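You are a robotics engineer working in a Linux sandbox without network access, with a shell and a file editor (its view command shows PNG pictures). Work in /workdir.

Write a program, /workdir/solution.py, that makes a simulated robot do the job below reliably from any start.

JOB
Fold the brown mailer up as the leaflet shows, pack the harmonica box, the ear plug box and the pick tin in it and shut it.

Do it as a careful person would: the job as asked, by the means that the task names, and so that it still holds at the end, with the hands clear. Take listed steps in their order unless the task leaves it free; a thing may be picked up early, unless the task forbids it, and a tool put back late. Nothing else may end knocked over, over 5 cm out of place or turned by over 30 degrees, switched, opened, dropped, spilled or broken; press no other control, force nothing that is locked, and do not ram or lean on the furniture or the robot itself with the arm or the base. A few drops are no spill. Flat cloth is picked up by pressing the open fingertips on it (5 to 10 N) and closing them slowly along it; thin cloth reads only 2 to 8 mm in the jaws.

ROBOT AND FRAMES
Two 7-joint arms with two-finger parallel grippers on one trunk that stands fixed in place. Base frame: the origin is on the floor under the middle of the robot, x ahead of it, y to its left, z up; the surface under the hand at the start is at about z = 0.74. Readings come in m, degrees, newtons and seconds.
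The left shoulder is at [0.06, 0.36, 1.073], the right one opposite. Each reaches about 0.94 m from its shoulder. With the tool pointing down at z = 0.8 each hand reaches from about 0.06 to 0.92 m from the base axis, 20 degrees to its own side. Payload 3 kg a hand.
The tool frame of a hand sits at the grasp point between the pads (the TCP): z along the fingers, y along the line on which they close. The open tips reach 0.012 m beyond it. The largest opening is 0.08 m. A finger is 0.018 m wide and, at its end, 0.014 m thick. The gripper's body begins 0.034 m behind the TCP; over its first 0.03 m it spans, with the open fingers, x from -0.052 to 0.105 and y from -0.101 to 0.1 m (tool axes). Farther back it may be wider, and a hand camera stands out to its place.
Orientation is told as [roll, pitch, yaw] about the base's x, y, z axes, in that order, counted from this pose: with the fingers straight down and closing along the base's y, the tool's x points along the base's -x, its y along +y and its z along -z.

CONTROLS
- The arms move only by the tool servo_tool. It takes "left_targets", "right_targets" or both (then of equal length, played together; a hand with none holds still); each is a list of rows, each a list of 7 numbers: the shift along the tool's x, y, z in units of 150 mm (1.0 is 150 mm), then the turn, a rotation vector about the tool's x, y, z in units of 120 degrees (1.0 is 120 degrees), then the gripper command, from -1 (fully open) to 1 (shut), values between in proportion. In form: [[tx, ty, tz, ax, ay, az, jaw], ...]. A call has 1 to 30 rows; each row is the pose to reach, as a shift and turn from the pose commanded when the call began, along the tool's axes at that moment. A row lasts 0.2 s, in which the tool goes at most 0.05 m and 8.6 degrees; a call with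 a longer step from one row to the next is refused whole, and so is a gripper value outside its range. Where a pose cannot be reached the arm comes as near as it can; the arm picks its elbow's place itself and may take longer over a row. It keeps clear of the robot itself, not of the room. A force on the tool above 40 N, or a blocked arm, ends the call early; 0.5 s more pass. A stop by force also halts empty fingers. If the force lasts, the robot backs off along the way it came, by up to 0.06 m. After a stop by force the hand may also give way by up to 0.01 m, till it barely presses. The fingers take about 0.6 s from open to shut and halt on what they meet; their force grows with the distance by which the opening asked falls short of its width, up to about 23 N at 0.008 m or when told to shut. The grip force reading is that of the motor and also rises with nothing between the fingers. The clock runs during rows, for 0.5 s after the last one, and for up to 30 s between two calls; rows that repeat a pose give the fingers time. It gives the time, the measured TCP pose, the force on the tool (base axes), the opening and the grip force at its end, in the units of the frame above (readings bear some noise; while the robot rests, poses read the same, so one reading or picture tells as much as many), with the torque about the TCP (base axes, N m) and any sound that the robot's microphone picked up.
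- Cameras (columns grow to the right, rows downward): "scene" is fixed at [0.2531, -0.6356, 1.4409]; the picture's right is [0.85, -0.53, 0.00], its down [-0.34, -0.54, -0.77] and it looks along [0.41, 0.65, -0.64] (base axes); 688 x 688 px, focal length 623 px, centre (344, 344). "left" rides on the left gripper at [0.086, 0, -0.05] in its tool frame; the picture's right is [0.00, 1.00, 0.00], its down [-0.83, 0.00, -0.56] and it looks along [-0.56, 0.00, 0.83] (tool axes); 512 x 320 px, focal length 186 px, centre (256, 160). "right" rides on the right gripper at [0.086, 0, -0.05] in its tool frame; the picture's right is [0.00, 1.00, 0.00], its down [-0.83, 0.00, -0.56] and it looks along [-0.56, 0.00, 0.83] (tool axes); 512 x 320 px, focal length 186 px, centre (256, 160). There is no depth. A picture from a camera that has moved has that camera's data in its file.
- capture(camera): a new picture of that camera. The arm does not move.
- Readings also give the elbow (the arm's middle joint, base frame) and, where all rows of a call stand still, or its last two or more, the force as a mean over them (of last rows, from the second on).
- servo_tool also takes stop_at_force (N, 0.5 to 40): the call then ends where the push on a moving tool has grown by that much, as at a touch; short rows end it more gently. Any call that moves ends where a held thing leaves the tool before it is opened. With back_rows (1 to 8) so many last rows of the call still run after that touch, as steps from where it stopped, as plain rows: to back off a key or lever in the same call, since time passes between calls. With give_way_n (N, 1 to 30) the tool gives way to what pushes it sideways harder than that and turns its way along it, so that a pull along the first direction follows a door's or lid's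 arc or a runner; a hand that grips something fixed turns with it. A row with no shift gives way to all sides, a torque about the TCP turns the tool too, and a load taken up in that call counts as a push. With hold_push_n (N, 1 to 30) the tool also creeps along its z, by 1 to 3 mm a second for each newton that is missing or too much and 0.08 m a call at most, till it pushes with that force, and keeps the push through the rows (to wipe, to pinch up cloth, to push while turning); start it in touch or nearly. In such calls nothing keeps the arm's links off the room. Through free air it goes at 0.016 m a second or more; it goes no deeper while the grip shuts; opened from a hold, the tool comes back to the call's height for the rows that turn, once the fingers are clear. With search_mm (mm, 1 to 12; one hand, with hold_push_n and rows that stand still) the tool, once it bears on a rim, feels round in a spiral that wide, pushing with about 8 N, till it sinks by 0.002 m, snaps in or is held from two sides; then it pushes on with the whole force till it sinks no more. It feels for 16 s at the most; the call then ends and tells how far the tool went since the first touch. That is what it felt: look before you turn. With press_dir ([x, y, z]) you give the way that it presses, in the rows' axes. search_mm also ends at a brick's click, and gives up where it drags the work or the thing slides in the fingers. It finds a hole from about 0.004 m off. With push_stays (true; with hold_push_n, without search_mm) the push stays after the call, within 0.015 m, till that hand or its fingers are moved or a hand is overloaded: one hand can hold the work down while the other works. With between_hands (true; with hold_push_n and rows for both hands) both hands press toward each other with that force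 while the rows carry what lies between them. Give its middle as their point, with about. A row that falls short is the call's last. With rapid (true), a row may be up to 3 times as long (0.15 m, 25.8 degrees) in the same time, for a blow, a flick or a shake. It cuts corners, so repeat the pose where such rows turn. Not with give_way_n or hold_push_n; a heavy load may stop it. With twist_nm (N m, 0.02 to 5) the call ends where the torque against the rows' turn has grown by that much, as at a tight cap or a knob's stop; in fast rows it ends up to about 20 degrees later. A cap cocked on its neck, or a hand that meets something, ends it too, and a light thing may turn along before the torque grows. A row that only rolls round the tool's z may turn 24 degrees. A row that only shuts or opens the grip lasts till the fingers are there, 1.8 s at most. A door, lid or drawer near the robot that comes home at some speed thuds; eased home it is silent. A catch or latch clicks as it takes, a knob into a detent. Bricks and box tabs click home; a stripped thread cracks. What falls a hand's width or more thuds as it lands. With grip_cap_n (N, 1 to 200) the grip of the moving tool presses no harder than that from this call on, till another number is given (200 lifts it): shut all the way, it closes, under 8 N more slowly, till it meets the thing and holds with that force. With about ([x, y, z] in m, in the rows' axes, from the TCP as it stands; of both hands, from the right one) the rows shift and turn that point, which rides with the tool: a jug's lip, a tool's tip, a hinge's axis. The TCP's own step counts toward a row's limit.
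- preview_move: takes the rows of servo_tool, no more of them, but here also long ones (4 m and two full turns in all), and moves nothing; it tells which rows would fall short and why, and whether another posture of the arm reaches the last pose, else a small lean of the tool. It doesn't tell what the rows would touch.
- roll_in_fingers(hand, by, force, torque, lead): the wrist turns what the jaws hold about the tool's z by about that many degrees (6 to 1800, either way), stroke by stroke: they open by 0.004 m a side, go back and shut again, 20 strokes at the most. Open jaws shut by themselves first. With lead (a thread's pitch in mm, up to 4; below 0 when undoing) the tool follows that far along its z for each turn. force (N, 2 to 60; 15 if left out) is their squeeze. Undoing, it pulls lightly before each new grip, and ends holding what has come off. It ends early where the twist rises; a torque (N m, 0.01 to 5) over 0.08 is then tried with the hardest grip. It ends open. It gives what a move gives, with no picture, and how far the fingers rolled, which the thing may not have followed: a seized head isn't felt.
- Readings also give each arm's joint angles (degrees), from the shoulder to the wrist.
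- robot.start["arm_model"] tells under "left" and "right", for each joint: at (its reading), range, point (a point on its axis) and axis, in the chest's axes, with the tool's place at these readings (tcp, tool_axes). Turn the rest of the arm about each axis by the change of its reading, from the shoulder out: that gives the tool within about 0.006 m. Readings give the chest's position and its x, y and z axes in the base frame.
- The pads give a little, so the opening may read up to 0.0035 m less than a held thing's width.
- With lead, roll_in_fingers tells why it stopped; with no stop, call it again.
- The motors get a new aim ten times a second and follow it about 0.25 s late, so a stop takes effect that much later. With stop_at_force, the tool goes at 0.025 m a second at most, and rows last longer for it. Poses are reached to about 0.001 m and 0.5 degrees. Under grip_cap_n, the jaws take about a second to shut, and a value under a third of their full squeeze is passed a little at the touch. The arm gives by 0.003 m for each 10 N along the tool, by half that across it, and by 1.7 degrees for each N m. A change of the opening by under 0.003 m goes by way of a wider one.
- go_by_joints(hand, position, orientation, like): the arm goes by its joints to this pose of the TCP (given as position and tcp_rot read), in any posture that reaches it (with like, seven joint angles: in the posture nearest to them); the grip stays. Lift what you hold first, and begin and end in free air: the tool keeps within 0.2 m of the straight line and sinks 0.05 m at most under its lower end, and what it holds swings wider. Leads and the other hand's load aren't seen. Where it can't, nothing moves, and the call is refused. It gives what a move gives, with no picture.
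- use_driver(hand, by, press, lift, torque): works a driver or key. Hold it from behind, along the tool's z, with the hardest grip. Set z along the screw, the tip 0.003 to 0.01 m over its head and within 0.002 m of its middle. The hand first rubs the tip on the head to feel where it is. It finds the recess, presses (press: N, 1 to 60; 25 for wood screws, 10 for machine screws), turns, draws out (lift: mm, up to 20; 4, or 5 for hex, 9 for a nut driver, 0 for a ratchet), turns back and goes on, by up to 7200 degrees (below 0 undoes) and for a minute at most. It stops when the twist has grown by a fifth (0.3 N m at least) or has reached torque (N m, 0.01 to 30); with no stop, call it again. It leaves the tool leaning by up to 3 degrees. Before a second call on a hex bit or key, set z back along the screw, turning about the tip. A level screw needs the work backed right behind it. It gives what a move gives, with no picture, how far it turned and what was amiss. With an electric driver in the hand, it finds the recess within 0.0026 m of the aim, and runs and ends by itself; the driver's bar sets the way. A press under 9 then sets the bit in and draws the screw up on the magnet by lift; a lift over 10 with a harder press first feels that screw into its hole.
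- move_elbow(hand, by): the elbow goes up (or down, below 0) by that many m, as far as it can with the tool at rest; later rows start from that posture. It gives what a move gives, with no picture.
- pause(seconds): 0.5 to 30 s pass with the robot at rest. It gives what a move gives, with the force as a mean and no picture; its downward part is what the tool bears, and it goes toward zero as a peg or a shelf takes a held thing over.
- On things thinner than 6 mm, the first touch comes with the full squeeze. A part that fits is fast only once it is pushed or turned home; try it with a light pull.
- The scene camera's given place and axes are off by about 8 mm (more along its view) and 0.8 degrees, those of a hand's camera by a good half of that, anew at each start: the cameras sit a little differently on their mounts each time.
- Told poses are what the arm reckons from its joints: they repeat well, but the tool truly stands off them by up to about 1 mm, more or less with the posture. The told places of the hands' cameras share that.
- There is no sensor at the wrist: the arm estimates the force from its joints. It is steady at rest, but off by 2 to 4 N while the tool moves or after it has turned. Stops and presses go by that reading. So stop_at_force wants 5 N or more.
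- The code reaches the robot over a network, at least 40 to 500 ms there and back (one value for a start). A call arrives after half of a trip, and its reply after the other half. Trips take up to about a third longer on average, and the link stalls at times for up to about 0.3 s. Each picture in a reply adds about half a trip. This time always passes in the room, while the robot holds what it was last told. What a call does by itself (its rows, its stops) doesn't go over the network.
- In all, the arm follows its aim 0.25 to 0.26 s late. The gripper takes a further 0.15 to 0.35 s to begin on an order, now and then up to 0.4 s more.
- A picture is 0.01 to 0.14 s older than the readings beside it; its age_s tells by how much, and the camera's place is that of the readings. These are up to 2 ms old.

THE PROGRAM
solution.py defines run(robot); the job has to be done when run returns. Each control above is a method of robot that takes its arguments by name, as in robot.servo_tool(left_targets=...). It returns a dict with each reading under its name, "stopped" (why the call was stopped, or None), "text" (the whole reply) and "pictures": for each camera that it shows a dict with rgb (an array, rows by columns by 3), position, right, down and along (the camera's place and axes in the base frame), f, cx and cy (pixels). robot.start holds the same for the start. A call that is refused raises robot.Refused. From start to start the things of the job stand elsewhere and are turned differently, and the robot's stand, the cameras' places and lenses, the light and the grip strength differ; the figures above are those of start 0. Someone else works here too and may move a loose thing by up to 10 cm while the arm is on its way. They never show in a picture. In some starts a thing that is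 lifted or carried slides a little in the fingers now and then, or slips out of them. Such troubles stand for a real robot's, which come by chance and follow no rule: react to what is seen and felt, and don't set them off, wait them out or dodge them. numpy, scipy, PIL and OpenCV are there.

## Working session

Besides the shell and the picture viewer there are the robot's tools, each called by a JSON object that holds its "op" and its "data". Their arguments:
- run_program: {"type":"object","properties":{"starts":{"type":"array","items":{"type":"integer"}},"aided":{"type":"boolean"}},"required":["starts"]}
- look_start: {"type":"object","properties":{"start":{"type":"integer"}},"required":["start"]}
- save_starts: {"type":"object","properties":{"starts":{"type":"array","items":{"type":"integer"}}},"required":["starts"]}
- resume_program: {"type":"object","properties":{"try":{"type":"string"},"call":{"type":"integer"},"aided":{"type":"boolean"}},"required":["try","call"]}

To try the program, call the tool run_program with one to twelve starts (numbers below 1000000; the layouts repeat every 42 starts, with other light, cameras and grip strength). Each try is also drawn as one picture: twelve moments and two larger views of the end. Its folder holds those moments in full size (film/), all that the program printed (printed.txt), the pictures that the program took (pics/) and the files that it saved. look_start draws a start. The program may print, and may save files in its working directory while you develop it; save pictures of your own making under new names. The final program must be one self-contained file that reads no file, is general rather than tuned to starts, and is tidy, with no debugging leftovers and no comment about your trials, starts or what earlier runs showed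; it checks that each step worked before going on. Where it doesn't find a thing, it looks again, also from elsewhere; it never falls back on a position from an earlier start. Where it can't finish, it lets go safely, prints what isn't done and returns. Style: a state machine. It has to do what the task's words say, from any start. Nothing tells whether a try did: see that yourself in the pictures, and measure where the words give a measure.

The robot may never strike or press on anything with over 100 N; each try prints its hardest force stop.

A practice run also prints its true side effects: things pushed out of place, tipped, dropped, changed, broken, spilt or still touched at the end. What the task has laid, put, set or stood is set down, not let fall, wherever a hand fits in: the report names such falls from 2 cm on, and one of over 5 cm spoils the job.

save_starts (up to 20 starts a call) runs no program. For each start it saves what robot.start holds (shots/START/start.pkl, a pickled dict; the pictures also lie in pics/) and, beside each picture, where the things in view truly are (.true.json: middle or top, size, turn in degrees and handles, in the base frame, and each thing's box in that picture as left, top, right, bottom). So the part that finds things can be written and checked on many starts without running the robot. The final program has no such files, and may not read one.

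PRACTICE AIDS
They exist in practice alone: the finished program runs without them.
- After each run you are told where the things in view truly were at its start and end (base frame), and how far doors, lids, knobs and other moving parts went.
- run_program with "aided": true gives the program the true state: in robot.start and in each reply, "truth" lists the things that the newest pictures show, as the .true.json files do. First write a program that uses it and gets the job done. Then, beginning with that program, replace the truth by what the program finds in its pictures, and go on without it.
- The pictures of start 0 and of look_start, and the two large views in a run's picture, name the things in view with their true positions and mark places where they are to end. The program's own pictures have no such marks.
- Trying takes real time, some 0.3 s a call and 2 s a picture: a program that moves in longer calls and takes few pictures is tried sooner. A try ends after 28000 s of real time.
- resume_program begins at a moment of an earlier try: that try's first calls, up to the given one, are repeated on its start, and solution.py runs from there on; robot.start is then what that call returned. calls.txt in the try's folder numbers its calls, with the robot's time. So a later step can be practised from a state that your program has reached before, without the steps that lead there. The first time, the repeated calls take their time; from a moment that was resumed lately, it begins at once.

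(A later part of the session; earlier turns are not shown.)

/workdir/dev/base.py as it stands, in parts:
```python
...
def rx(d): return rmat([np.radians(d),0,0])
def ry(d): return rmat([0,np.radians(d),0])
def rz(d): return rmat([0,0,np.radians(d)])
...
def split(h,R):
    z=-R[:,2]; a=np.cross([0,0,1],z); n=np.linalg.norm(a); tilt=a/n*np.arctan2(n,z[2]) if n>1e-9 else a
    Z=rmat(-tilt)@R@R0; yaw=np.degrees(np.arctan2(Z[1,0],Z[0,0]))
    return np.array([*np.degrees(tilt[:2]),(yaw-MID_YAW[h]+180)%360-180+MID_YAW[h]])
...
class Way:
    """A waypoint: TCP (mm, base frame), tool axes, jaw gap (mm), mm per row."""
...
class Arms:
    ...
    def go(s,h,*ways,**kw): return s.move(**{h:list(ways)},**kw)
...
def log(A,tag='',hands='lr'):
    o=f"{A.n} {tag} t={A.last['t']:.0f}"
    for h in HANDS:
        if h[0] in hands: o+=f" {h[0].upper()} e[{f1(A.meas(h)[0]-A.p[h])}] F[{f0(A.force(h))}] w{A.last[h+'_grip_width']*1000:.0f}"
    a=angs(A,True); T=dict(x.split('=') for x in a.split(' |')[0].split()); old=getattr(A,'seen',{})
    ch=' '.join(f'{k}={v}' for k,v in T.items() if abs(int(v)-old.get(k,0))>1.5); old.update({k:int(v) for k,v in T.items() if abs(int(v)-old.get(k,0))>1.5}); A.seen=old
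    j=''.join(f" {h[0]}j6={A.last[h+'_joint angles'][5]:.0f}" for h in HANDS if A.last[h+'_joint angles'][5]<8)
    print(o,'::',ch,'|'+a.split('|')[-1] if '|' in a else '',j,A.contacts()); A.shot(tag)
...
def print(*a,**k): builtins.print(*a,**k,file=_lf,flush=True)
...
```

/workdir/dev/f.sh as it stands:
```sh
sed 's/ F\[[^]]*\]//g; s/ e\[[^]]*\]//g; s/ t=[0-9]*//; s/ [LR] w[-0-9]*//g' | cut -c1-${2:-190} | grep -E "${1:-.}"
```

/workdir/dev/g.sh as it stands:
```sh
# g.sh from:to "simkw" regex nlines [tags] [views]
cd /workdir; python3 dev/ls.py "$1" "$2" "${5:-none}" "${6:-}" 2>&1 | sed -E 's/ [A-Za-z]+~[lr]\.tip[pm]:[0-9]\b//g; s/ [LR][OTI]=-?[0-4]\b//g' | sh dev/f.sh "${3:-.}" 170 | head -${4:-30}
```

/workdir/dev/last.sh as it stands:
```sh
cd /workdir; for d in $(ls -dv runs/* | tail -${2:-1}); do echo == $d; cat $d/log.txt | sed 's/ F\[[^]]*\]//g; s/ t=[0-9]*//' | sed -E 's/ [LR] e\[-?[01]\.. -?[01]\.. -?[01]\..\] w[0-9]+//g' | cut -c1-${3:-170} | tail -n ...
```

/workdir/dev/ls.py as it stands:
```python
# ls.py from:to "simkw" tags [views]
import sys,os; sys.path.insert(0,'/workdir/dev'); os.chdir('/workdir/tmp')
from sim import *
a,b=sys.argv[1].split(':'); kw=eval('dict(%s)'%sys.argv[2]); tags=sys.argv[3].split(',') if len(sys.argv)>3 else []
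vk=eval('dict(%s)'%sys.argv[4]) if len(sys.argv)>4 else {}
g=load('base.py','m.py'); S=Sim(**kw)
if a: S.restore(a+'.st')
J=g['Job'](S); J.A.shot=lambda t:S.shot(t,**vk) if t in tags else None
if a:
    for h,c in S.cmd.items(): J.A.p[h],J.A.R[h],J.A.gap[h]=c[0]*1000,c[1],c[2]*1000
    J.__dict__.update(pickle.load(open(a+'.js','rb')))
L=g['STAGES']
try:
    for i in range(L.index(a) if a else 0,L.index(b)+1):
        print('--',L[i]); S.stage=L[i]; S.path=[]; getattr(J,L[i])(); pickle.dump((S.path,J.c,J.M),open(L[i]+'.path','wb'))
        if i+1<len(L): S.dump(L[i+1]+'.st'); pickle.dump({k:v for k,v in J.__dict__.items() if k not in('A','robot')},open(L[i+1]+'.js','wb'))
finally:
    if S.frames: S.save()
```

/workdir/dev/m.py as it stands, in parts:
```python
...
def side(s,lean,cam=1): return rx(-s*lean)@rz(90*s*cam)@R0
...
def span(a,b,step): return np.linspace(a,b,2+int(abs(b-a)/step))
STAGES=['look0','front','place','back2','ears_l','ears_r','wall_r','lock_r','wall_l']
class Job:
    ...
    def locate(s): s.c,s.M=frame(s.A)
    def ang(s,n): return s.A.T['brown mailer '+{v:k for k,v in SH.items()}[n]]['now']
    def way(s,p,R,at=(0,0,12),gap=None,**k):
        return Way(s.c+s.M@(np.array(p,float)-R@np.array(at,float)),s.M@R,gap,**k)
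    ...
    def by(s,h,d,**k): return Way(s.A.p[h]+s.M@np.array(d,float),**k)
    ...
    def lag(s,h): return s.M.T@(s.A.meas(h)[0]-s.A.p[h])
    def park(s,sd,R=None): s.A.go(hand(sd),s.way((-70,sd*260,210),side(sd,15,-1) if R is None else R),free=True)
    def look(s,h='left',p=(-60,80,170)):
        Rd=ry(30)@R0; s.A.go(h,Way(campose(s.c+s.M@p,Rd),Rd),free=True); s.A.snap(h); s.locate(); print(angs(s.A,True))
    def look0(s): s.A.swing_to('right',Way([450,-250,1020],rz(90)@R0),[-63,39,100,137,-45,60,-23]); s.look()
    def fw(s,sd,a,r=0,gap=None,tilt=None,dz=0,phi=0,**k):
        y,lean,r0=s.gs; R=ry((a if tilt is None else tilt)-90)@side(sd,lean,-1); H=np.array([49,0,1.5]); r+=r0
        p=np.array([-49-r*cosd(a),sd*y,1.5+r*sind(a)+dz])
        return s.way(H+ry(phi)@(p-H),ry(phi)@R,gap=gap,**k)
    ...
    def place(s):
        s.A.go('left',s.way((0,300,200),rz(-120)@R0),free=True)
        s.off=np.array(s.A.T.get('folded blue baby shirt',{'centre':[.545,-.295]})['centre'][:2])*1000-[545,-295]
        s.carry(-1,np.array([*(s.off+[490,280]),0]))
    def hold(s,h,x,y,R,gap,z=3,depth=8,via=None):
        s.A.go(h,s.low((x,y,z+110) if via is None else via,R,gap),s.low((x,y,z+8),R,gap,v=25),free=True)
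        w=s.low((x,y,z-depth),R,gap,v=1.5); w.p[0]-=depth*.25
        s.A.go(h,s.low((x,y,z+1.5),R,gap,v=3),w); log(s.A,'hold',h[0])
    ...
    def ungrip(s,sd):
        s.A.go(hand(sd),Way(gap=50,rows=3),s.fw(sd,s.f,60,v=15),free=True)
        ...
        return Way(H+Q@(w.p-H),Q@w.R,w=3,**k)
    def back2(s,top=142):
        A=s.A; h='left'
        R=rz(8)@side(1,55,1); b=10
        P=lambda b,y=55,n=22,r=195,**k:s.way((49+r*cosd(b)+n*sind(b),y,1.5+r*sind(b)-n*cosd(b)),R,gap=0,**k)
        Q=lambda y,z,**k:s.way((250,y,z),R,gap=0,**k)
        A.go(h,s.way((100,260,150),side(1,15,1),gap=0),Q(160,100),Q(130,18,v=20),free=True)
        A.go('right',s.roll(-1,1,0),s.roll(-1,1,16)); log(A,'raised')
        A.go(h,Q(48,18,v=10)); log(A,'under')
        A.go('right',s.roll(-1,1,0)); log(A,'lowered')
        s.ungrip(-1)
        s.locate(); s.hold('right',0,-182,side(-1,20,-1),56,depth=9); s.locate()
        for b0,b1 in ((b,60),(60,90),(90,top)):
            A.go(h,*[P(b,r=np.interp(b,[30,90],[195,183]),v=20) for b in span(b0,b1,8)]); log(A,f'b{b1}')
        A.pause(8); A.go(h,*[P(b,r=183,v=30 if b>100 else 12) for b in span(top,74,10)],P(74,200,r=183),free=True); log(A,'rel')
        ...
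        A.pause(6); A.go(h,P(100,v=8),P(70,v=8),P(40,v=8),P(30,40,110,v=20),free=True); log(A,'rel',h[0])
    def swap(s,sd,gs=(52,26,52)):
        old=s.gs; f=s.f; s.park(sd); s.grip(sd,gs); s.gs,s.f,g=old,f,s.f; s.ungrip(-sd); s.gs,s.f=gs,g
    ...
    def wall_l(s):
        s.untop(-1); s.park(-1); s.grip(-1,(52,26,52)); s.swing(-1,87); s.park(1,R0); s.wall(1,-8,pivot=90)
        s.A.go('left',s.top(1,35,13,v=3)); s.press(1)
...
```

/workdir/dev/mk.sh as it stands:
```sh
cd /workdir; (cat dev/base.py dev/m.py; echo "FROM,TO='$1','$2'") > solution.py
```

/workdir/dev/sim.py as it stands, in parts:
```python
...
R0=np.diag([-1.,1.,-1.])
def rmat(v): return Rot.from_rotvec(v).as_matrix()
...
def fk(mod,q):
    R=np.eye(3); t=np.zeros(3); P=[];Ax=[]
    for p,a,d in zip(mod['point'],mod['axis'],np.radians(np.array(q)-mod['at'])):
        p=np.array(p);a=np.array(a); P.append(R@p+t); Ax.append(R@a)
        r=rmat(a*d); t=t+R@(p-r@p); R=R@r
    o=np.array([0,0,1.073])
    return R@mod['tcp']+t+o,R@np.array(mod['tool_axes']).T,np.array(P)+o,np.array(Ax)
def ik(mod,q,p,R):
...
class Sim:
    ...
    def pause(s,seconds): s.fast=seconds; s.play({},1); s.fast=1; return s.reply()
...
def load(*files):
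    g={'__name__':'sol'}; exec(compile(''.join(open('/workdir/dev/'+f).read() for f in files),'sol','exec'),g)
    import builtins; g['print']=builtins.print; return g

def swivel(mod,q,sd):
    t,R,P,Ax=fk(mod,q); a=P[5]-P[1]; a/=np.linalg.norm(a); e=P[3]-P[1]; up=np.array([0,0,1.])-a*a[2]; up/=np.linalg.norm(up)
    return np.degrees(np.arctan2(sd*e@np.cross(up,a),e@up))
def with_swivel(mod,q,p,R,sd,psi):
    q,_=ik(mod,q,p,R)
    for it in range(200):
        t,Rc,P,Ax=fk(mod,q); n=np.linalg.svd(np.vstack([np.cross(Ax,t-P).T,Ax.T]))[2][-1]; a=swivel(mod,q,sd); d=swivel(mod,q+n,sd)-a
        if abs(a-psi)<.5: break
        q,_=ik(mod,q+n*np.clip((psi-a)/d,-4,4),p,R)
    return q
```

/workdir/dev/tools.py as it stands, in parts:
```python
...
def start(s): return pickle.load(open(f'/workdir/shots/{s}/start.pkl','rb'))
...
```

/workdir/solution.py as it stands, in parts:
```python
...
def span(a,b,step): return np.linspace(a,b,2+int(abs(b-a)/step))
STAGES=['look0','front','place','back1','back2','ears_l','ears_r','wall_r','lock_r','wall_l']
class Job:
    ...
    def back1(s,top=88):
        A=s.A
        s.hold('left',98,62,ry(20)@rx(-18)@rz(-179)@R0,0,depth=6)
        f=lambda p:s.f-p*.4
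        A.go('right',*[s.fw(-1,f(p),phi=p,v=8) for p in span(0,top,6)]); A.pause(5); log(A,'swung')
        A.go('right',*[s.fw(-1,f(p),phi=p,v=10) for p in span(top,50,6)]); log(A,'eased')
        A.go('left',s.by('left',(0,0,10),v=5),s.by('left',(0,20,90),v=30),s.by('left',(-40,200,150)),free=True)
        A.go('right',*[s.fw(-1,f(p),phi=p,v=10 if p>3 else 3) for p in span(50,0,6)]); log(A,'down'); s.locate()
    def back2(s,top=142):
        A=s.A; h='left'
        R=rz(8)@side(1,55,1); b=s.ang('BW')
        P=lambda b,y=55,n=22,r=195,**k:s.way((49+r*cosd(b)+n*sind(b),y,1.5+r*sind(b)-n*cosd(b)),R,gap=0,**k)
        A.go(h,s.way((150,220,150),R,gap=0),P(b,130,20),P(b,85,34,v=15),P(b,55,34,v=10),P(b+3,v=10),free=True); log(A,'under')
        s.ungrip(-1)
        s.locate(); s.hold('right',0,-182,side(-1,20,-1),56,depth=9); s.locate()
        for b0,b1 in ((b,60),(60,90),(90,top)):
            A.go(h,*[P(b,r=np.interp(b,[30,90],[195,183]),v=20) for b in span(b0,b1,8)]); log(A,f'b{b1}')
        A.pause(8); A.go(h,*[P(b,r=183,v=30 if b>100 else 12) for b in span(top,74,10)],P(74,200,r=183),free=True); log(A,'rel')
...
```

View /workdir/v/a.png

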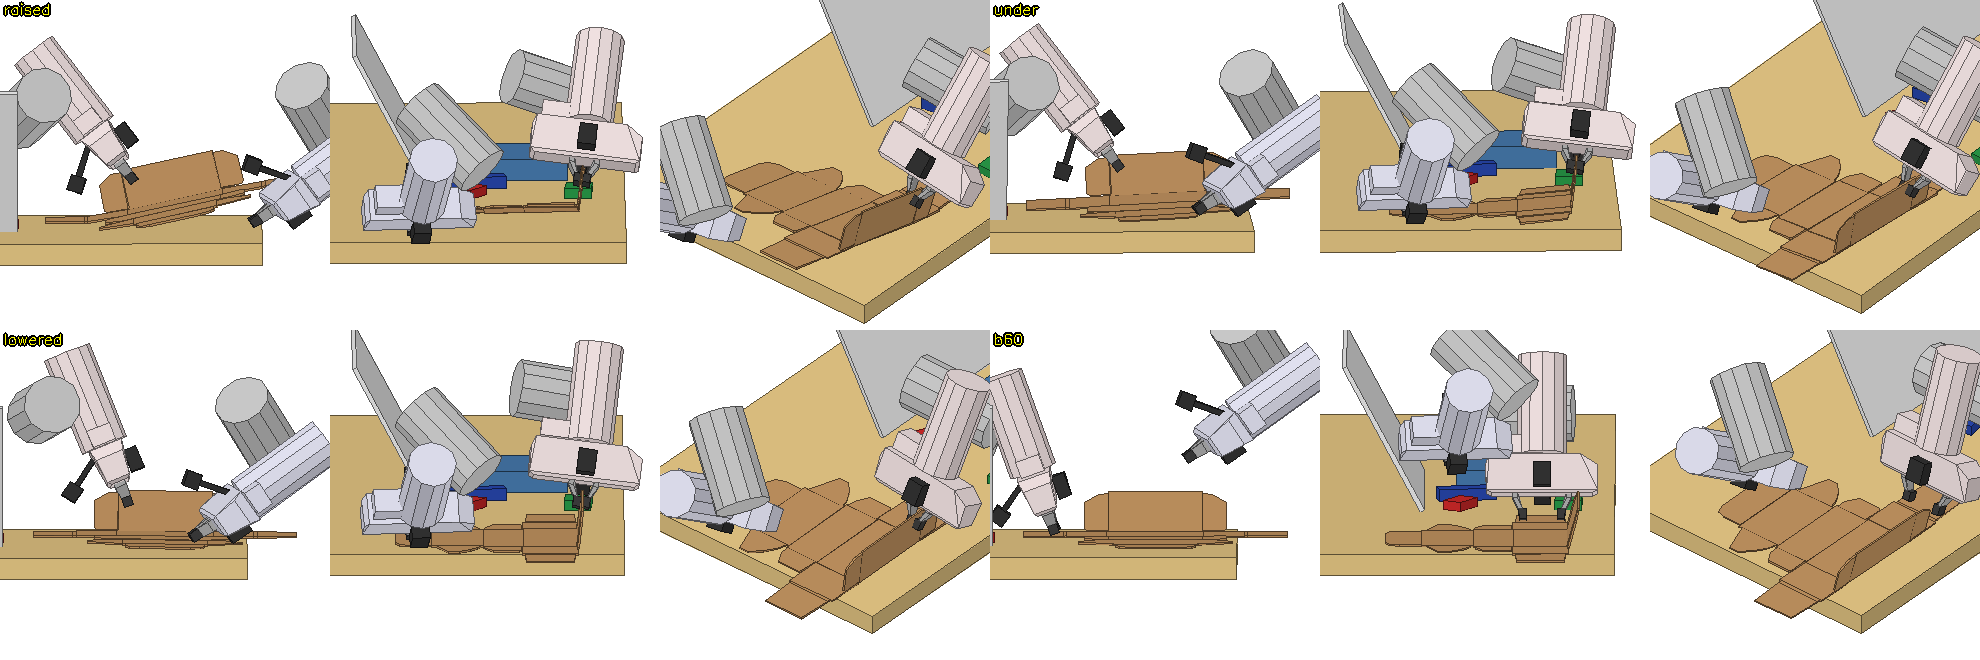

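```bash
cd /workdir; python3 - <<'E'
s=open('dev/m.py').read()
b=s.index("    def back2(s")
s=s[:b]+"""    def back1(s,top=66):
        A=s.A
        s.hold('left',98,62,ry(20)@rx(-18)@rz(-179)@R0,0,depth=6)
        f=lambda p:s.f-p*.48
        A.go('right',*[s.fw(-1,f(p),phi=p,v=8) for p in span(0,top,6)]); A.pause(5); log(A,'swung')
        A.go('right',*[s.fw(-1,f(p),phi=p,v=10) for p in span(top,38,6)]); log(A,'eased')
        A.go('left',s.by('left',(0,0,10),v=5),s.by('left',(0,20,90),v=30),s.by('left',(-40,200,150)),free=True)
        A.go('right',*[s.fw(-1,f(p),phi=p,v=10 if p>3 else 3) for p in span(38,0,6)]); log(A,'down'); s.locate()
"""+s[b:]
s=s.replace("R=rz(8)@side(1,55,1); b=10","R=rz(8)@side(1,55,1); b=s.ang('BW')")
a=s.index("        Q=lambda y,z,**k:s.way((250"); b=s.index("        s.ungrip(-1)\n        s.locate(); s.hold('right',0,-182")
s=s[:a]+"        A.go(h,s.way((150,220,150),R,gap=0),P(b,130,20),P(b,85,34,v=15),P(b,55,34,v=10),P(b+3,v=10),P(45,v=15),free=True); b=45; log(A,'under')\n"+s[b:]
s=s.replace("'place','back2'","'place','back1','back2'").replace("s.off+[490,280]","s.off+[480,260]")
open('dev/m.py','w').write(s)
E
sh dev/g.sh place:wall_l "start=29" . 300 > tmp/o.txt; head -16 tmp/o.txt
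cat > dev/sweep.py <<'E'
# sweep.py hand stages "poses" "psis"
import sys; sys.path.insert(0,'/workdir/dev')
from sim import *
h=sys.argv[1]; sd=1 if h=='left' else -1; names=sys.argv[2].split(','); mod=tools.start(29)['arm_model'][h]; rg=np.array(mod['range'])
P={n:pickle.load(open(f'/workdir/tmp/{n}.path','rb'))[0] for n in names}; c0=np.array([.48,.26,0])
for x,y,a in eval(sys.argv[3]):
    Q=rmat([0,0,np.radians(a)]); T=lambda p,R:(Q@(p-c0)+[x/1000,y/1000,0],Q@R)
    for psi in eval(sys.argv[4]):
        q=np.array(mod['at'],float); p,R=T(*P[names[0]][0][1][h]); t0,Ra,_,_=fk(mod,q); yaw=np.arctan2(*(R@R0)[[1,0],0]); yaw=(yaw+sd*1.2+np.pi)%(2*np.pi)-np.pi-sd*1.2
        for u in np.linspace(0,1,20): q,_=ik(mod,q,t0+(p-t0)*u,rmat([0,0,yaw*u])@R0)
        q=with_swivel(mod,q,p,rmat([0,0,yaw])@R0,sd,psi); q0=q.copy(); o=''; last=None
        for n in names:
            E=0; j6=99; mg=np.full(7,99.)
            for _,c,_ in P[n]:
                if last is not None and np.linalg.norm(c[h][0]-last[0])+.2*np.abs(c[h][1]-last[1]).max()<.012: continue
                last=c[h]; q,e=ik(mod,q,*T(*c[h])); E=max(E,e); j6=min(j6,q[5]); mg=np.minimum(mg,np.minimum(q-rg[:,0],rg[:,1]-q))
            o+=f' {n}:{j6:.0f}'+(f'/j{mg.argmin()+1}m{mg.min():.0f}' if mg.min()<15 else '')+(f'/E{E*1000:.0f}' if E>.002 else '')
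        print((x,y,a),psi,np.round(q0).astype(int).tolist() if len(sys.argv)>5 else '',o,f'psi{swivel(mod,q,sd):.0f}')
E
S=back1,back2,ears_l,ears_r,wall_r,lock_r,wall_l; for h in left right; do python3 dev/sweep.py $h $S "[(480,260,0),(480,160,0),(545,260,0),(490,340,0)]" "[-40,-20,0,20,40,60]"; done
```

```text
-- place
2 carried :: FW=83 | 480 260 742 y-0 t0  
-- back1
4 hold ::  | 480 260 742 y0 t0  
6 swung :: FW=52 BW=65 | 508 259 787 y0 t65  
7 eased :: FW=65 BW=38 | 490 260 772 y0 t38  
9 down :: FW=83 BW=25 | 480 261 742 y-0 t0  
-- back2
11 under :: BW=46 LID=3 | 480 261 743 y-0 t1  TF~l.rootp:2 LW~l.body:2
14 hold :: FW=75 BW=43 | 479 259 744 y-1 t1  TF~l.rootp:1
15 b60 :: BW=56 | 478 259 747 y-1 t3  TF~l.rootp:2
16 b90 :: BW=82 LID=8 | 476 259 746 y-0 t3  RFE~RO:2 TF~l.rootp:3
17 b142 :: BW=134 | 473 260 741 y1 t0  RFE~RO:2 TF~l.rootp:3
19 rel :: BW=68 LID=-0 | 471 260 742 y2 t0  TF~l.rootp:1
-- ears_l
22 grip :: BW=63 | 471 260 741 y2 t0  
(480, 260, 0) -40   back1:59/j1m0/E26 back2:75/j1m0 ears_l:49/j1m3 ears_r:70/j1m7 wall_r:70 lock_r:72/j1m10 wall_l:58 psi-61
(480, 260, 0) -20   back1:48/j1m0/E26 back2:75/j1m0 ears_l:49/j1m3 ears_r:70/j1m7 wall_r:70 lock_r:72/j1m10 wall_l:58 psi-61
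(480, 260, 0) 0   back1:43/j7m4 back2:61/j7m11 ears_l:25/j4m7 ears_r:27/j4m11 wall_r:27 lock_r:29/j4m13 wall_l:9/j4m15 psi-1
(480, 260, 0) 20   back1:47 back2:47 ears_l:12/j4m9 ears_r:8/j4m8 wall_r:8/j4m11 lock_r:14/j4m11 wall_l:14/j4m15 psi-9
(480, 260, 0) 40   back1:58 back2:44 ears_l:11/j4m6 ears_r:26/j4m10 wall_r:37 lock_r:29/j4m12 wall_l:13/j4m15 psi-8
(480, 260, 0) 60   back1:72 back2:35/j4m11 ears_l:22/j4m9 ears_r:9/j4m9 wall_r:9/j4m12 lock_r:16/j4m11 wall_l:13/j4m15 psi-9
(480, 160, 0) -40   back1:59/j7m0 back2:47/j7m7 ears_l:29/j4m10 ears_r:53/j4m13 wall_r:54 lock_r:55/j4m14 wall_l:35/j4m14 psi-34
(480, 160, 0) -20   back1:47/j7m0 back2:47/j7m7 ears_l:29/j4m10 ears_r:53/j4m13 wall_r:54 lock_r:55/j4m14 wall_l:35/j4m14 psi-34
(480, 160, 0) 0   back1:43/j7m12 back2:54/j4m13 ears_l:19/j4m7 ears_r:20/j4m9 wall_r:21 lock_r:23/j4m10 wall_l:11/j4m10 psi-1
(480, 160, 0) 20   back1:47 back2:38/j4m13 ears_l:2/j4m4 ears_r:46/j4m13 wall_r:49 lock_r:47/j4m14 wall_l:28/j4m14 psi-27
(480, 160, 0) 40   back1:58 back2:26/j4m11 ears_l:1/j4m4 ears_r:1/j4m7 wall_r:1/j4m14 lock_r:9/j4m13 wall_l:10/j1m0 psi9
(480, 160, 0) 60   back1:71/j2m13 back2:13/j4m7 ears_l:10/j4m7 ears_r:-2/j4m8 wall_r:-2/j4m12 lock_r:5/j4m10 wall_l:10/j1m0 psi9
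(545, 260, 0) -40   back1:61/j7m0 back2:68/j7m7 ears_l:32 ears_r:34 wall_r:34 lock_r:37 wall_l:20 psi-12
(545, 260, 0) -20   back1:51/j7m0 back2:68/j7m7 ears_l:32 ears_r:34 wall_r:34 lock_r:37 wall_l:20 psi-12
(545, 260, 0) 0   back1:46/j7m10 back2:63 ears_l:25 ears_r:27 wall_r:27 lock_r:30 wall_l:16 psi-3
(545, 260, 0) 20   back1:50 back2:53 ears_l:14 ears_r:21 wall_r:21 lock_r:27/j1m0/E2 wall_l:51/j1m12 psi-51
(545, 260, 0) 40   back1:60 back2:49 ears_l:16/j1m0 ears_r:76/j1m6 wall_r:76 lock_r:78/j1m4 wall_l:68 psi-72
(545, 260, 0) 60   back1:74/j2m13 back2:34 ears_l:29 ears_r:32 wall_r:32 lock_r:36 wall_l:24 psi19
(490, 340, 0) -40   back1:60/j7m0/E3 back2:69/j7m7 ears_l:29/j4m13 ears_r:31 wall_r:31 lock_r:34 wall_l:11 psi-3
(490, 340, 0) -20   back1:49/j7m0/E3 back2:69/j7m7 ears_l:29/j4m13 ears_r:31 wall_r:31 lock_r:34 wall_l:11 psi-3
(490, 340, 0) 0   back1:45/j7m0 back2:69/j7m7 ears_l:29/j4m13 ears_r:31 wall_r:31 lock_r:34 wall_l:11 psi-3
(490, 340, 0) 20   back1:49 back2:56 ears_l:19/j4m14 ears_r:38 wall_r:38 lock_r:42 wall_l:22 psi19
(490, 340, 0) 40   back1:59 back2:54 ears_l:19/j1m0/E3 ears_r:99/j1m1 wall_r:99 lock_r:99/j1m0/E5 wall_l:79/j2m8 psi-84
(490, 340, 0) 60   back1:73 back2:49 ears_l:33/j1m0/E3 ears_r:99/j1m1 wall_r:99 lock_r:99/j1m0/E5 wall_l:79/j2m8 psi-84
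(480, 260, 0) -40   back1:28 back2:28 ears_l:17 ears_r:32 wall_r:48 lock_r:59 wall_l:30 psi-25
(480, 260, 0) -20   back1:13 back2:14 ears_l:-0 ears_r:17 wall_r:30 lock_r:48 wall_l:21 psi-13
(480, 260, 0) 0   back1:4 back2:5 ears_l:-5 ears_r:6/j7m3 wall_r:8 lock_r:39 wall_l:-12 psi7
(480, 260, 0) 20   back1:8 back2:9 ears_l:-1 ears_r:11/j7m0/E5 wall_r:2 lock_r:38 wall_l:-12 psi11
(480, 260, 0) 40   back1:24 back2:22 ears_l:20 ears_r:12/j7m0/E6 wall_r:2 lock_r:38 wall_l:-12 psi11
(480, 260, 0) 60   back1:39/j2m14 back2:37 ears_l:37 ears_r:12/j7m0/E6 wall_r:2 lock_r:38 wall_l:-12 psi11
(480, 160, 0) -40   back1:27 back2:25 ears_l:13 ears_r:29 wall_r:43 lock_r:49 wall_l:10/j1m0/E12 psi54
(480, 160, 0) -20   back1:8 back2:8 ears_l:-4 ears_r:13 wall_r:26 lock_r:36 wall_l:23 psi-19
(480, 160, 0) 0   back1:-3 back2:-2 ears_l:-14 ears_r:1/j7m13 wall_r:8 lock_r:29 wall_l:6 psi6
(480, 160, 0) 20   back1:1 back2:2 ears_l:-19/j6m14 ears_r:-1/j7m7 wall_r:1 lock_r:29 wall_l:-16 psi14
(480, 160, 0) 40   back1:19 back2:19 ears_l:14 ears_r:-2/j7m5 wall_r:1 lock_r:31 wall_l:-15 psi19
(480, 160, 0) 60   back1:38 back2:36 ears_l:35 ears_r:-2/j7m0 wall_r:3 lock_r:34 wall_l:-16 psi22
(545, 260, 0) -40   back1:31 back2:32 ears_l:20 ears_r:36 wall_r:51 lock_r:63 wall_l:37 psi-29
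(545, 260, 0) -20   back1:18 back2:19 ears_l:5 ears_r:23 wall_r:37 lock_r:53 wall_l:23 psi-11
(545, 260, 0) 0   back1:10 back2:10 ears_l:-1 ears_r:13/j7m10 wall_r:17 lock_r:45 wall_l:-1 psi7
(545, 260, 0) 20   back1:13 back2:14 ears_l:3 ears_r:13/j7m0 wall_r:9 lock_r:44 wall_l:-4 psi17
(545, 260, 0) 40   back1:27 back2:27 ears_l:20 ears_r:12/j7m0 wall_r:9 lock_r:44 wall_l:-4 psi17
(545, 260, 0) 60   back1:40/j2m13 back2:40 ears_l:36 ears_r:12/j7m0 wall_r:9 lock_r:44 wall_l:-4 psi17
(490, 340, 0) -40   back1:32 back2:32 ears_l:22 ears_r:36 wall_r:50 lock_r:67 wall_l:34 psi-34
(490, 340, 0) -20   back1:19 back2:20 ears_l:9 ears_r:22 wall_r:33 lock_r:58 wall_l:17 psi-12
(490, 340, 0) 0   back1:12 back2:12 ears_l:4 ears_r:14/j7m1 wall_r:11 lock_r:51 wall_l:-5 psi5
(490, 340, 0) 20   back1:16 back2:15 ears_l:9 ears_r:17/j7m0/E3 wall_r:9 lock_r:50 wall_l:-5 psi7
(490, 340, 0) 40   back1:29 back2:26 ears_l:24 ears_r:19/j7m0/E3 wall_r:9 lock_r:50 wall_l:-5 psi7
(490, 340, 0) 60   back1:41/j2m12 back2:38 ears_l:38 ears_r:19/j7m0/E3 wall_r:9 lock_r:50 wall_l:-5 psi7
```

```bash
cd /workdir; python3 - <<'E'
import sys; sys.path.insert(0,'/workdir/dev')
from sim import *
mod=tools.start(29)['arm_model']
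rz=lambda d:rmat([0,0,np.radians(d)])
q=with_swivel(mod['right'],[-51,-57,88,132,86,71,-96],np.array([.45,-.15,1.02]),rz(90)@R0,-1,-45); L=np.round(q).astype(int).tolist(); print(L)
s=open('dev/m.py').read()
s=s.replace("Way([450,-250,1020],rz(90)@R0),[-63,39,100,137,-45,60,-23]",f"Way([450,-150,1020],rz(90)@R0),{L}")
s=s.replace("s.way((-70,sd*260,210)","s.way((-70 if sd<0 else -20,sd*260,210)")
open('dev/m.py','w').write(s)
E
sh dev/g.sh :wall_l "start=29" "^--|UNRE|J6|NEAR|BLOCK" 30; sh dev/mk.sh look0 wall_l
```

```text
[-48, -45, 70, 139, 45, 68, -96]
-- look0
-- front
10 lift2 :: FW=41 | 539 136 741 y4 t0  NEAR-wrist/pilot:-21 ear~r.cam:11
12 over :: FW=142 LFE=-3 RFE=-3 | 538 135 741 y4 t0  FW~r.rootm:3 LFE~LO:7 LFE~base:16 RFE~base:16 RFE~RO:7 NEAR-body/body:-20
13 rel :: FW=83 LFE=-1 RFE=-1 | 538 135 741 y4 t0  LFE~base:16 RFE~base:16 LFE~LO:7 RFE~RO:7 NEAR-body/body:-20
15 grip ::  | 538 135 741 y4 t0  NEAR-body/body:-18
-- place
18 carried ::  | 480 260 742 y-0 t0  NEAR-body/body:-13
-- back1
-- back2
-- ears_l
-- ears_r
-- wall_r
83 down :: RI=54 | 471 261 741 y2 t0  RFE~RO:4 RFE~RT:8 NEAR-blk/body:-6
84 wedge :: RT=96 RI=85 | 471 258 747 y2 t3  RFE~RT:4 RI~base:13 RFE~RI:10 RBE~RI:7 NEAR-blk/body:-10
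85 loose :: RT=94 | 470 259 743 y2 t1  RI~base:13 RFE~RI:10 RBE~RI:7 NEAR-blk/body:-13
-- lock_r
86 fwfree ::  | 470 262 741 y2 t0  RI~base:2 NEAR-blk/body:-13
-- wall_l
113 down :: LI=56 | 467 262 741 y2 t0  LFE~LO:4 LFE~LT:5 LBE~LT:3 NEAR-body/blk:-5
114 wedge :: LT=95 LI=85 | 466 264 747 y2 t3  LFE~LO:2 LFE~LT:3 LI~base:11 LFE~LI:10 LBE~LI:7 NEAR-body/blk:-9
115 loose ::  | 466 264 743 y2 t1  LI~base:11 LFE~LI:11 LBE~LI:7 NEAR-body/blk:-13
117 pinch :: LI=87 | 467 261 741 y2 t0  LI~base:3 NEAR-body/blk:-10 LFE~LO:3 LFE~LI:5 LBE~LI:5
118 z26 :: LT=97 LI=84 | 467 261 741 y2 t0  LI~base:10 LFE~LI:5 LBE~LI:4 NEAR-body/blk:-11
119 z23 ::  | 468 261 741 y2 t0  LI~base:11 LFE~LI:6 LBE~LI:5 LT~l.body:5 NEAR-body/blk:-11
120 z21 :: BW=66 | 468 261 741 y2 t0  LI~base:11 LFE~LI:9 LBE~LI:7 LT~l.body:14 NEAR-body/blk:-12
121 z19.5 ::  | 468 261 741 y2 t0  LI~base:10 LFE~LI:7 LBE~LI:6 LT~l.body:19 NEAR-body/blk:-12
122 locked ::  | 468 262 741 y2 t0  LI~base:9 LFE~LI:6 LBE~LI:5 LT~l.body:20 NEAR-body/blk:-11
```

```bash
cd /workdir; sed -i 's/gs=(52,26,52)/gs=(57,32,54)/; s/s.grip(-1,(52,26,52))/s.grip(-1,(50,35,55))/' dev/m.py; sh dev/g.sh ears_r:wall_l "start=29" "down|UNRE|J6|BLOCK" 30; sh dev/mk.sh look0 wall_l
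```

```text
29 down :: RI=54 | 471 261 741 y2 t0  RFE~RO:4 RFE~RT:8 NEAR-blk/body:-19
58 down :: LI=55 | 468 260 741 y2 t0  LFE~LO:4 LFE~LT:7 NEAR-body/blk:-11
```

{"op": "run_program", "data": {"starts": [29], "aided": true}}

```text
start 29: the program ran to its end; ended at 368 s after 125 calls; force stops 0; side effects: mailer front is still touched; mailer left side is still touched; mailer left inner is still touched; mailer left roll is still touched; picture: runs/053_start29/film.png
truly, at the start (base frame, m): brown mailer middle [0.538, 0.136, 0.741], turned -87.0 degrees; harmonica box middle [0.624, -0.142, 0.751], turned 9.0 degrees; brown mailer inside top [0.542, 0.136, 0.743], turned -87.0 degrees; ear plug box middle [0.431, -0.061, 0.749], turned 89.0 degrees; pick tin middle [0.636, -0.048, 0.748], turned -119.0 degrees; brown mailer left outer wall middle [0.531, 0.261, 0.741], turned to -0.0 degrees (shut 90.0, open 0.0); brown mailer left wall top middle [0.529, 0.301, 0.741], turned to 0.0 degrees (shut 90.0, open 0.0); brown mailer left back ear middle [0.616, 0.247, 0.741], turned to 0.0 degrees (shut 90.0, open 0.0); brown mailer left inner wall middle [0.527, 0.339, 0.741], turned to 0.0 degrees (shut 90.0, open 0.0); folded blue baby shirt middle [0.545, -0.295, 0.77], turned -89.0 degrees; brown mailer left front ear middle [0.448, 0.238, 0.741], turned to -0.0 degrees (shut 90.0, open 0.0); brown mailer back wall middle [0.624, 0.141, 0.741], turned to -0.0 degrees (shut 90.0, open 0.0); brown mailer left lid wing middle [0.7, 0.249, 0.741], turned to 0.0 degrees (shut 90.0, open 0.0); folded grey baby shirt middle [0.553, -0.292, 0.75], turned -91.0 degrees; brown mailer front wall middle [0.453, 0.131, 0.741], turned to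 -0.0 degrees (shut 90.0, open 0.0); brown mailer lid middle [0.707, 0.145, 0.741], turned to -0.0 degrees (shut 90.0, open 0.0)
truly, at the end (base frame, m): brown mailer middle [0.469, 0.258, 0.742], turned -90.0 degrees; harmonica box middle [0.624, -0.142, 0.751], turned 9.0 degrees; brown mailer inside top [0.473, 0.258, 0.744], turned -90.0 degrees; ear plug box middle [0.431, -0.061, 0.749], turned 89.0 degrees; pick tin middle [0.636, -0.048, 0.748], turned -119.0 degrees; brown mailer left inner wall middle [0.47, 0.34, 0.78], turned to 99.7 degrees (shut 90.0, open 0.0); brown mailer left outer wall middle [0.47, 0.346, 0.778], turned to 89.9 degrees (shut 90.0, open 0.0); brown mailer left front ear middle [0.442, 0.343, 0.777], turned to 89.5 degrees (shut 90.0, open 0.0); brown mailer left wall top middle [0.47, 0.343, 0.815], turned to 80.7 degrees (shut 90.0, open 0.0); brown mailer left back ear middle [0.508, 0.343, 0.781], turned to 89.4 degrees (shut 90.0, open 0.0); brown mailer right front ear middle [0.441, 0.173, 0.778], turned to 89.4 degrees (shut 90.0, open 0.0); brown mailer right wall top middle [0.469, 0.173, 0.816], turned to 78.8 degrees (shut 90.0, open 0.0); brown mailer front wall middle [0.42, 0.258, 0.778], turned to 89.2 degrees (shut 90.0, open 0.0); brown mailer right outer wall middle [0.468, 0.17, 0.779], turned to 89.7 degrees (shut 90.0, open 0.0); brown mailer right back ear middle [0.507, 0.173, 0.782], turned to 89.4 degrees (shut 90.0, open 0.0); brown mailer back wall middle [0.529, 0.258, 0.777], turned to 73.3 degrees (shut 90.0, open 0.0)
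truly, parts that move: brown mailer left outer wall turns from 90 (shut) to 0 (open) degrees: -0 at the start, -2.4 to 90.2 on the way, 89.9 at the end; brown mailer left wall top turns from 90 (shut) to 0 (open) degrees: 0 at the start, -1.6 to 90.6 on the way, 80.7 at the end; brown mailer left back ear turns from 90 (shut) to 0 (open) degrees: 0 at the start, -0.8 to 143.5 on the way, 89.4 at the end; brown mailer left inner wall turns from 90 (shut) to 0 (open) degrees: 0 at the start, -1.5 to 111 on the way, 99.7 at the end; brown mailer left front ear turns from 90 (shut) to 0 (open) degrees: -0 at the start, -14.3 to 149.2 on the way, 89.5 at the end; brown mailer back wall turns from 90 (shut) to 0 (open) degrees: -0 at the start, -0 to 91.1 on the way, 73.3 at the end; brown mailer left lid wing turns from 90 (shut) to 0 (open) degrees: 0 at the start, -1.4 to 1.1 on the way, -1 at the end; brown mailer front wall turns from 90 (shut) to 0 (open) degrees: -0 at the start, -0 to 142 on the way, 89.2 at the end
```

```bash
cd /workdir; sh dev/last.sh 100 1 130 | tail -n +12
```

```text
-- place
18 carried ::  | 480 260 742 y0 t0  
-- back1
20 hold L e[1.2 0.1 4.0] w0 ::  | 480 260 742 y0 t0  
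22 swung L e[1.8 0.0 4.4] w0 :: FW=56 BW=61 LID=2 | 508 258 788 y1 t62  
23 eased L e[1.6 0.3 4.0] w0 :: FW=66 BW=36 | 490 259 772 y0 t37  
25 down :: FW=83 BW=26 | 480 259 742 y0 t0  
-- back2
27 under :: FW=91 BW=37 | 480 259 749 y-1 t8  
30 hold R e[1.9 0.6 9.0] w56 :: BW=39 | 469 253 748 y-2 t3  
31 b60 R e[1.9 0.6 9.0] w56 :: BW=54 LID=5 RO=3 | 469 253 752 y-2 t5  
32 b90 R e[1.9 0.6 9.0] w56 :: BW=84 LID=7 RO=1 RT=2 RI=2 | 469 253 752 y-2 t4  
33 b142 R e[1.8 0.6 9.0] w56 :: FW=83 RT=-1 | 469 254 742 y-2 t0  
35 rel R e[1.8 0.6 9.0] w56 :: BW=77 | 469 254 742 y-2 t0  
-- ears_l
38 grip :: LID=1 RI=0 | 468 253 742 y-2 t0  
39 fw87 R e[0.4 0.0 4.8] w3 :: FW=87 BW=75 | 468 253 742 y-2 t0  
41 ear60 :: LFE=75 | 473 250 742 y-5 t0  
42 ear100 :: BW=72 LFE=130 | 471 251 742 y-3 t0  
43 ear120 :: LFE=149 | 470 252 742 y-2 t0  
45 rel :: BW=69 LFE=87 | 469 253 742 y-2 t0  
47 behind ::  | 469 253 742 y-2 t0  
48 e30 :: LBE=32 | 468 253 742 y-1 t0  
49 e60 :: BW=90 LBE=67 | 470 252 742 y-3 t0  
50 e90 :: BW=77 LBE=95 | 471 251 742 y-3 t0  
51 e120 :: LBE=124 | 470 252 741 y-3 t0  
52 e150 :: BW=67 LBE=144 | 470 252 741 y-3 t0  
54 rel :: LBE=84 | 470 252 741 y-2 t0  
-- ears_r
57 grip ::  | 469 253 742 y-2 t0  
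59 fw87 L e[0.2 -0.7 5.3] w3 ::  | 469 253 742 y-2 t0  
61 ear60 :: RFE=78 | 471 254 742 y-1 t0  
62 ear100 :: RFE=126 | 471 254 742 y-1 t0  
63 ear120 :: RFE=147 | 470 254 742 y-2 t0  
65 rel :: RFE=86 | 470 254 742 y-2 t0  
67 behind ::  | 470 254 742 y-2 t0  
68 e30 :: BW=91 RBE=33 | 469 254 742 y-2 t0  
69 e60 :: RBE=64 | 471 255 742 y-1 t0  
70 e90 :: BW=79 RBE=92 | 473 257 741 y0 t0  
71 e120 :: RBE=122 | 472 256 742 y-1 t0  
72 e150 :: BW=66 RBE=139 | 472 256 741 y-1 t0  
74 rel :: RBE=82 | 472 256 742 y-1 t0  
-- wall_r
77 raised :: FW=85 LO=9 | 472 262 777 y-1 t16  
78 under :: RO=-5 RT=-4 RI=-4 | 472 264 776 y-1 t15  
79 lowered L e[0.5 0.4 5.2] w3 :: FW=87 LO=0 RO=14 RT=11 RI=11 | 472 257 742 y-1 t0  
80 upright :: RFE=88 RBE=86 RO=84 RT=8 RI=6 | 472 257 742 y-1 t0  
81 fw90 L e[0.4 0.6 5.2] w3 :: FW=90 | 472 257 742 y-1 t0  
82 rolled :: RFE=90 RBE=89 RO=90 RT=99 RI=20 | 472 257 741 y-1 t0  
83 down :: RI=62 | 472 258 742 y-1 t0  
NOTE 84 ['stopped in row 12 (right hand): the held thing left the tool; the commanded pose is now the measured one']
85 wedge :: RT=70 RI=111 | 472 256 744 y-1 t1  
86 loose :: RI=109 | 472 257 742 y-1 t1  
-- lock_r
RESYNC left 0.2 1.3 4.6 2 1 0 
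87 fwfree ::  | 472 258 741 y-1 t0  
91 pushed80 :: BW=76 LID=3 | 466 260 745 y1 t2  
92 pushed90 :: FW=86 LID=7 | 456 262 749 y8 t4  
93 pushed97 :: LID=12 TF=2 | 450 262 750 y11 t5  
95 pinch R e[2.3 0.6 8.5] w10 :: LID=22 TF=4 RT=72 | 460 260 744 y4 t1  
96 z26 R e[2.3 0.9 13.5] w10 ::  | 460 260 743 y4 t1  
97 z23 R e[2.3 0.9 16.2] w10 :: RI=107 | 461 260 743 y4 t1  
98 z21 R e[2.6 1.0 16.1] w10 :: RT=74 | 461 260 743 y4 t1  
99 z19.5 R e[2.7 1.0 16.0] w10 :: RI=105 | 461 260 743 y4 t1  
100 locked R e[2.5 0.6 6.4] w10 :: LID=24 RT=76 | 461 260 743 y3 t1  
101 rel R e[2.0 -0.1 6.3] w9 :: LID=10 | 467 258 742 y-1 t0  
-- wall_l
105 grip :: RI=103 | 468 258 742 y-1 t0  
106 fw87 R e[0.1 -0.7 4.8] w3 ::  | 468 258 742 y-1 t0  
109 raised :: RT=78 | 468 254 766 y0 t16  
110 under :: LO=-2 LT=-2 LI=-2 | 468 252 765 y0 t15  
111 lowered R e[0.9 -0.5 4.9] w3 :: LO=17 LT=10 LI=9 | 469 258 741 y0 t0  
112 upright :: LFE=89 LO=85 LT=7 LI=5 | 469 258 741 y0 t0  
113 fw90 R e[0.7 -0.3 4.7] w3 :: FW=90 RI=101 | 469 258 742 y0 t0  
114 rolled :: LBE=90 LO=90 LT=86 LI=42 | 469 258 741 y-1 t0  
NOTE 115 ['stopped in row 16 (left hand): the held thing left the tool; the commanded pose is now the measured one']
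116 down :: LT=84 LI=79 | 469 258 742 y0 t0  
NOTE 117 ['stopped in row 12 (left hand): the held thing left the tool; the commanded pose is now the measured one']
118 wedge :: LT=69 LI=111 | 469 261 747 y0 t2  
119 loose :: LI=109 | 469 260 744 y0 t2  
121 pinch ::  | 469 258 742 y0 t0  
122 z26 L e[0.5 -0.2 6.2] w9 :: LT=71 | 469 258 742 y0 t0  
123 z23 L e[0.6 -0.3 9.0] w9 ::  | 469 258 742 y0 t0  
NOTE 124 ['heard: click']
124 z21 L e[0.5 -0.4 10.0] w9 :: LT=80 LI=100 | 469 258 742 y0 t0  
125 locked L e[0.7 -0.4 2.1] w9 ::  | 469 258 742 y0 t0  
```

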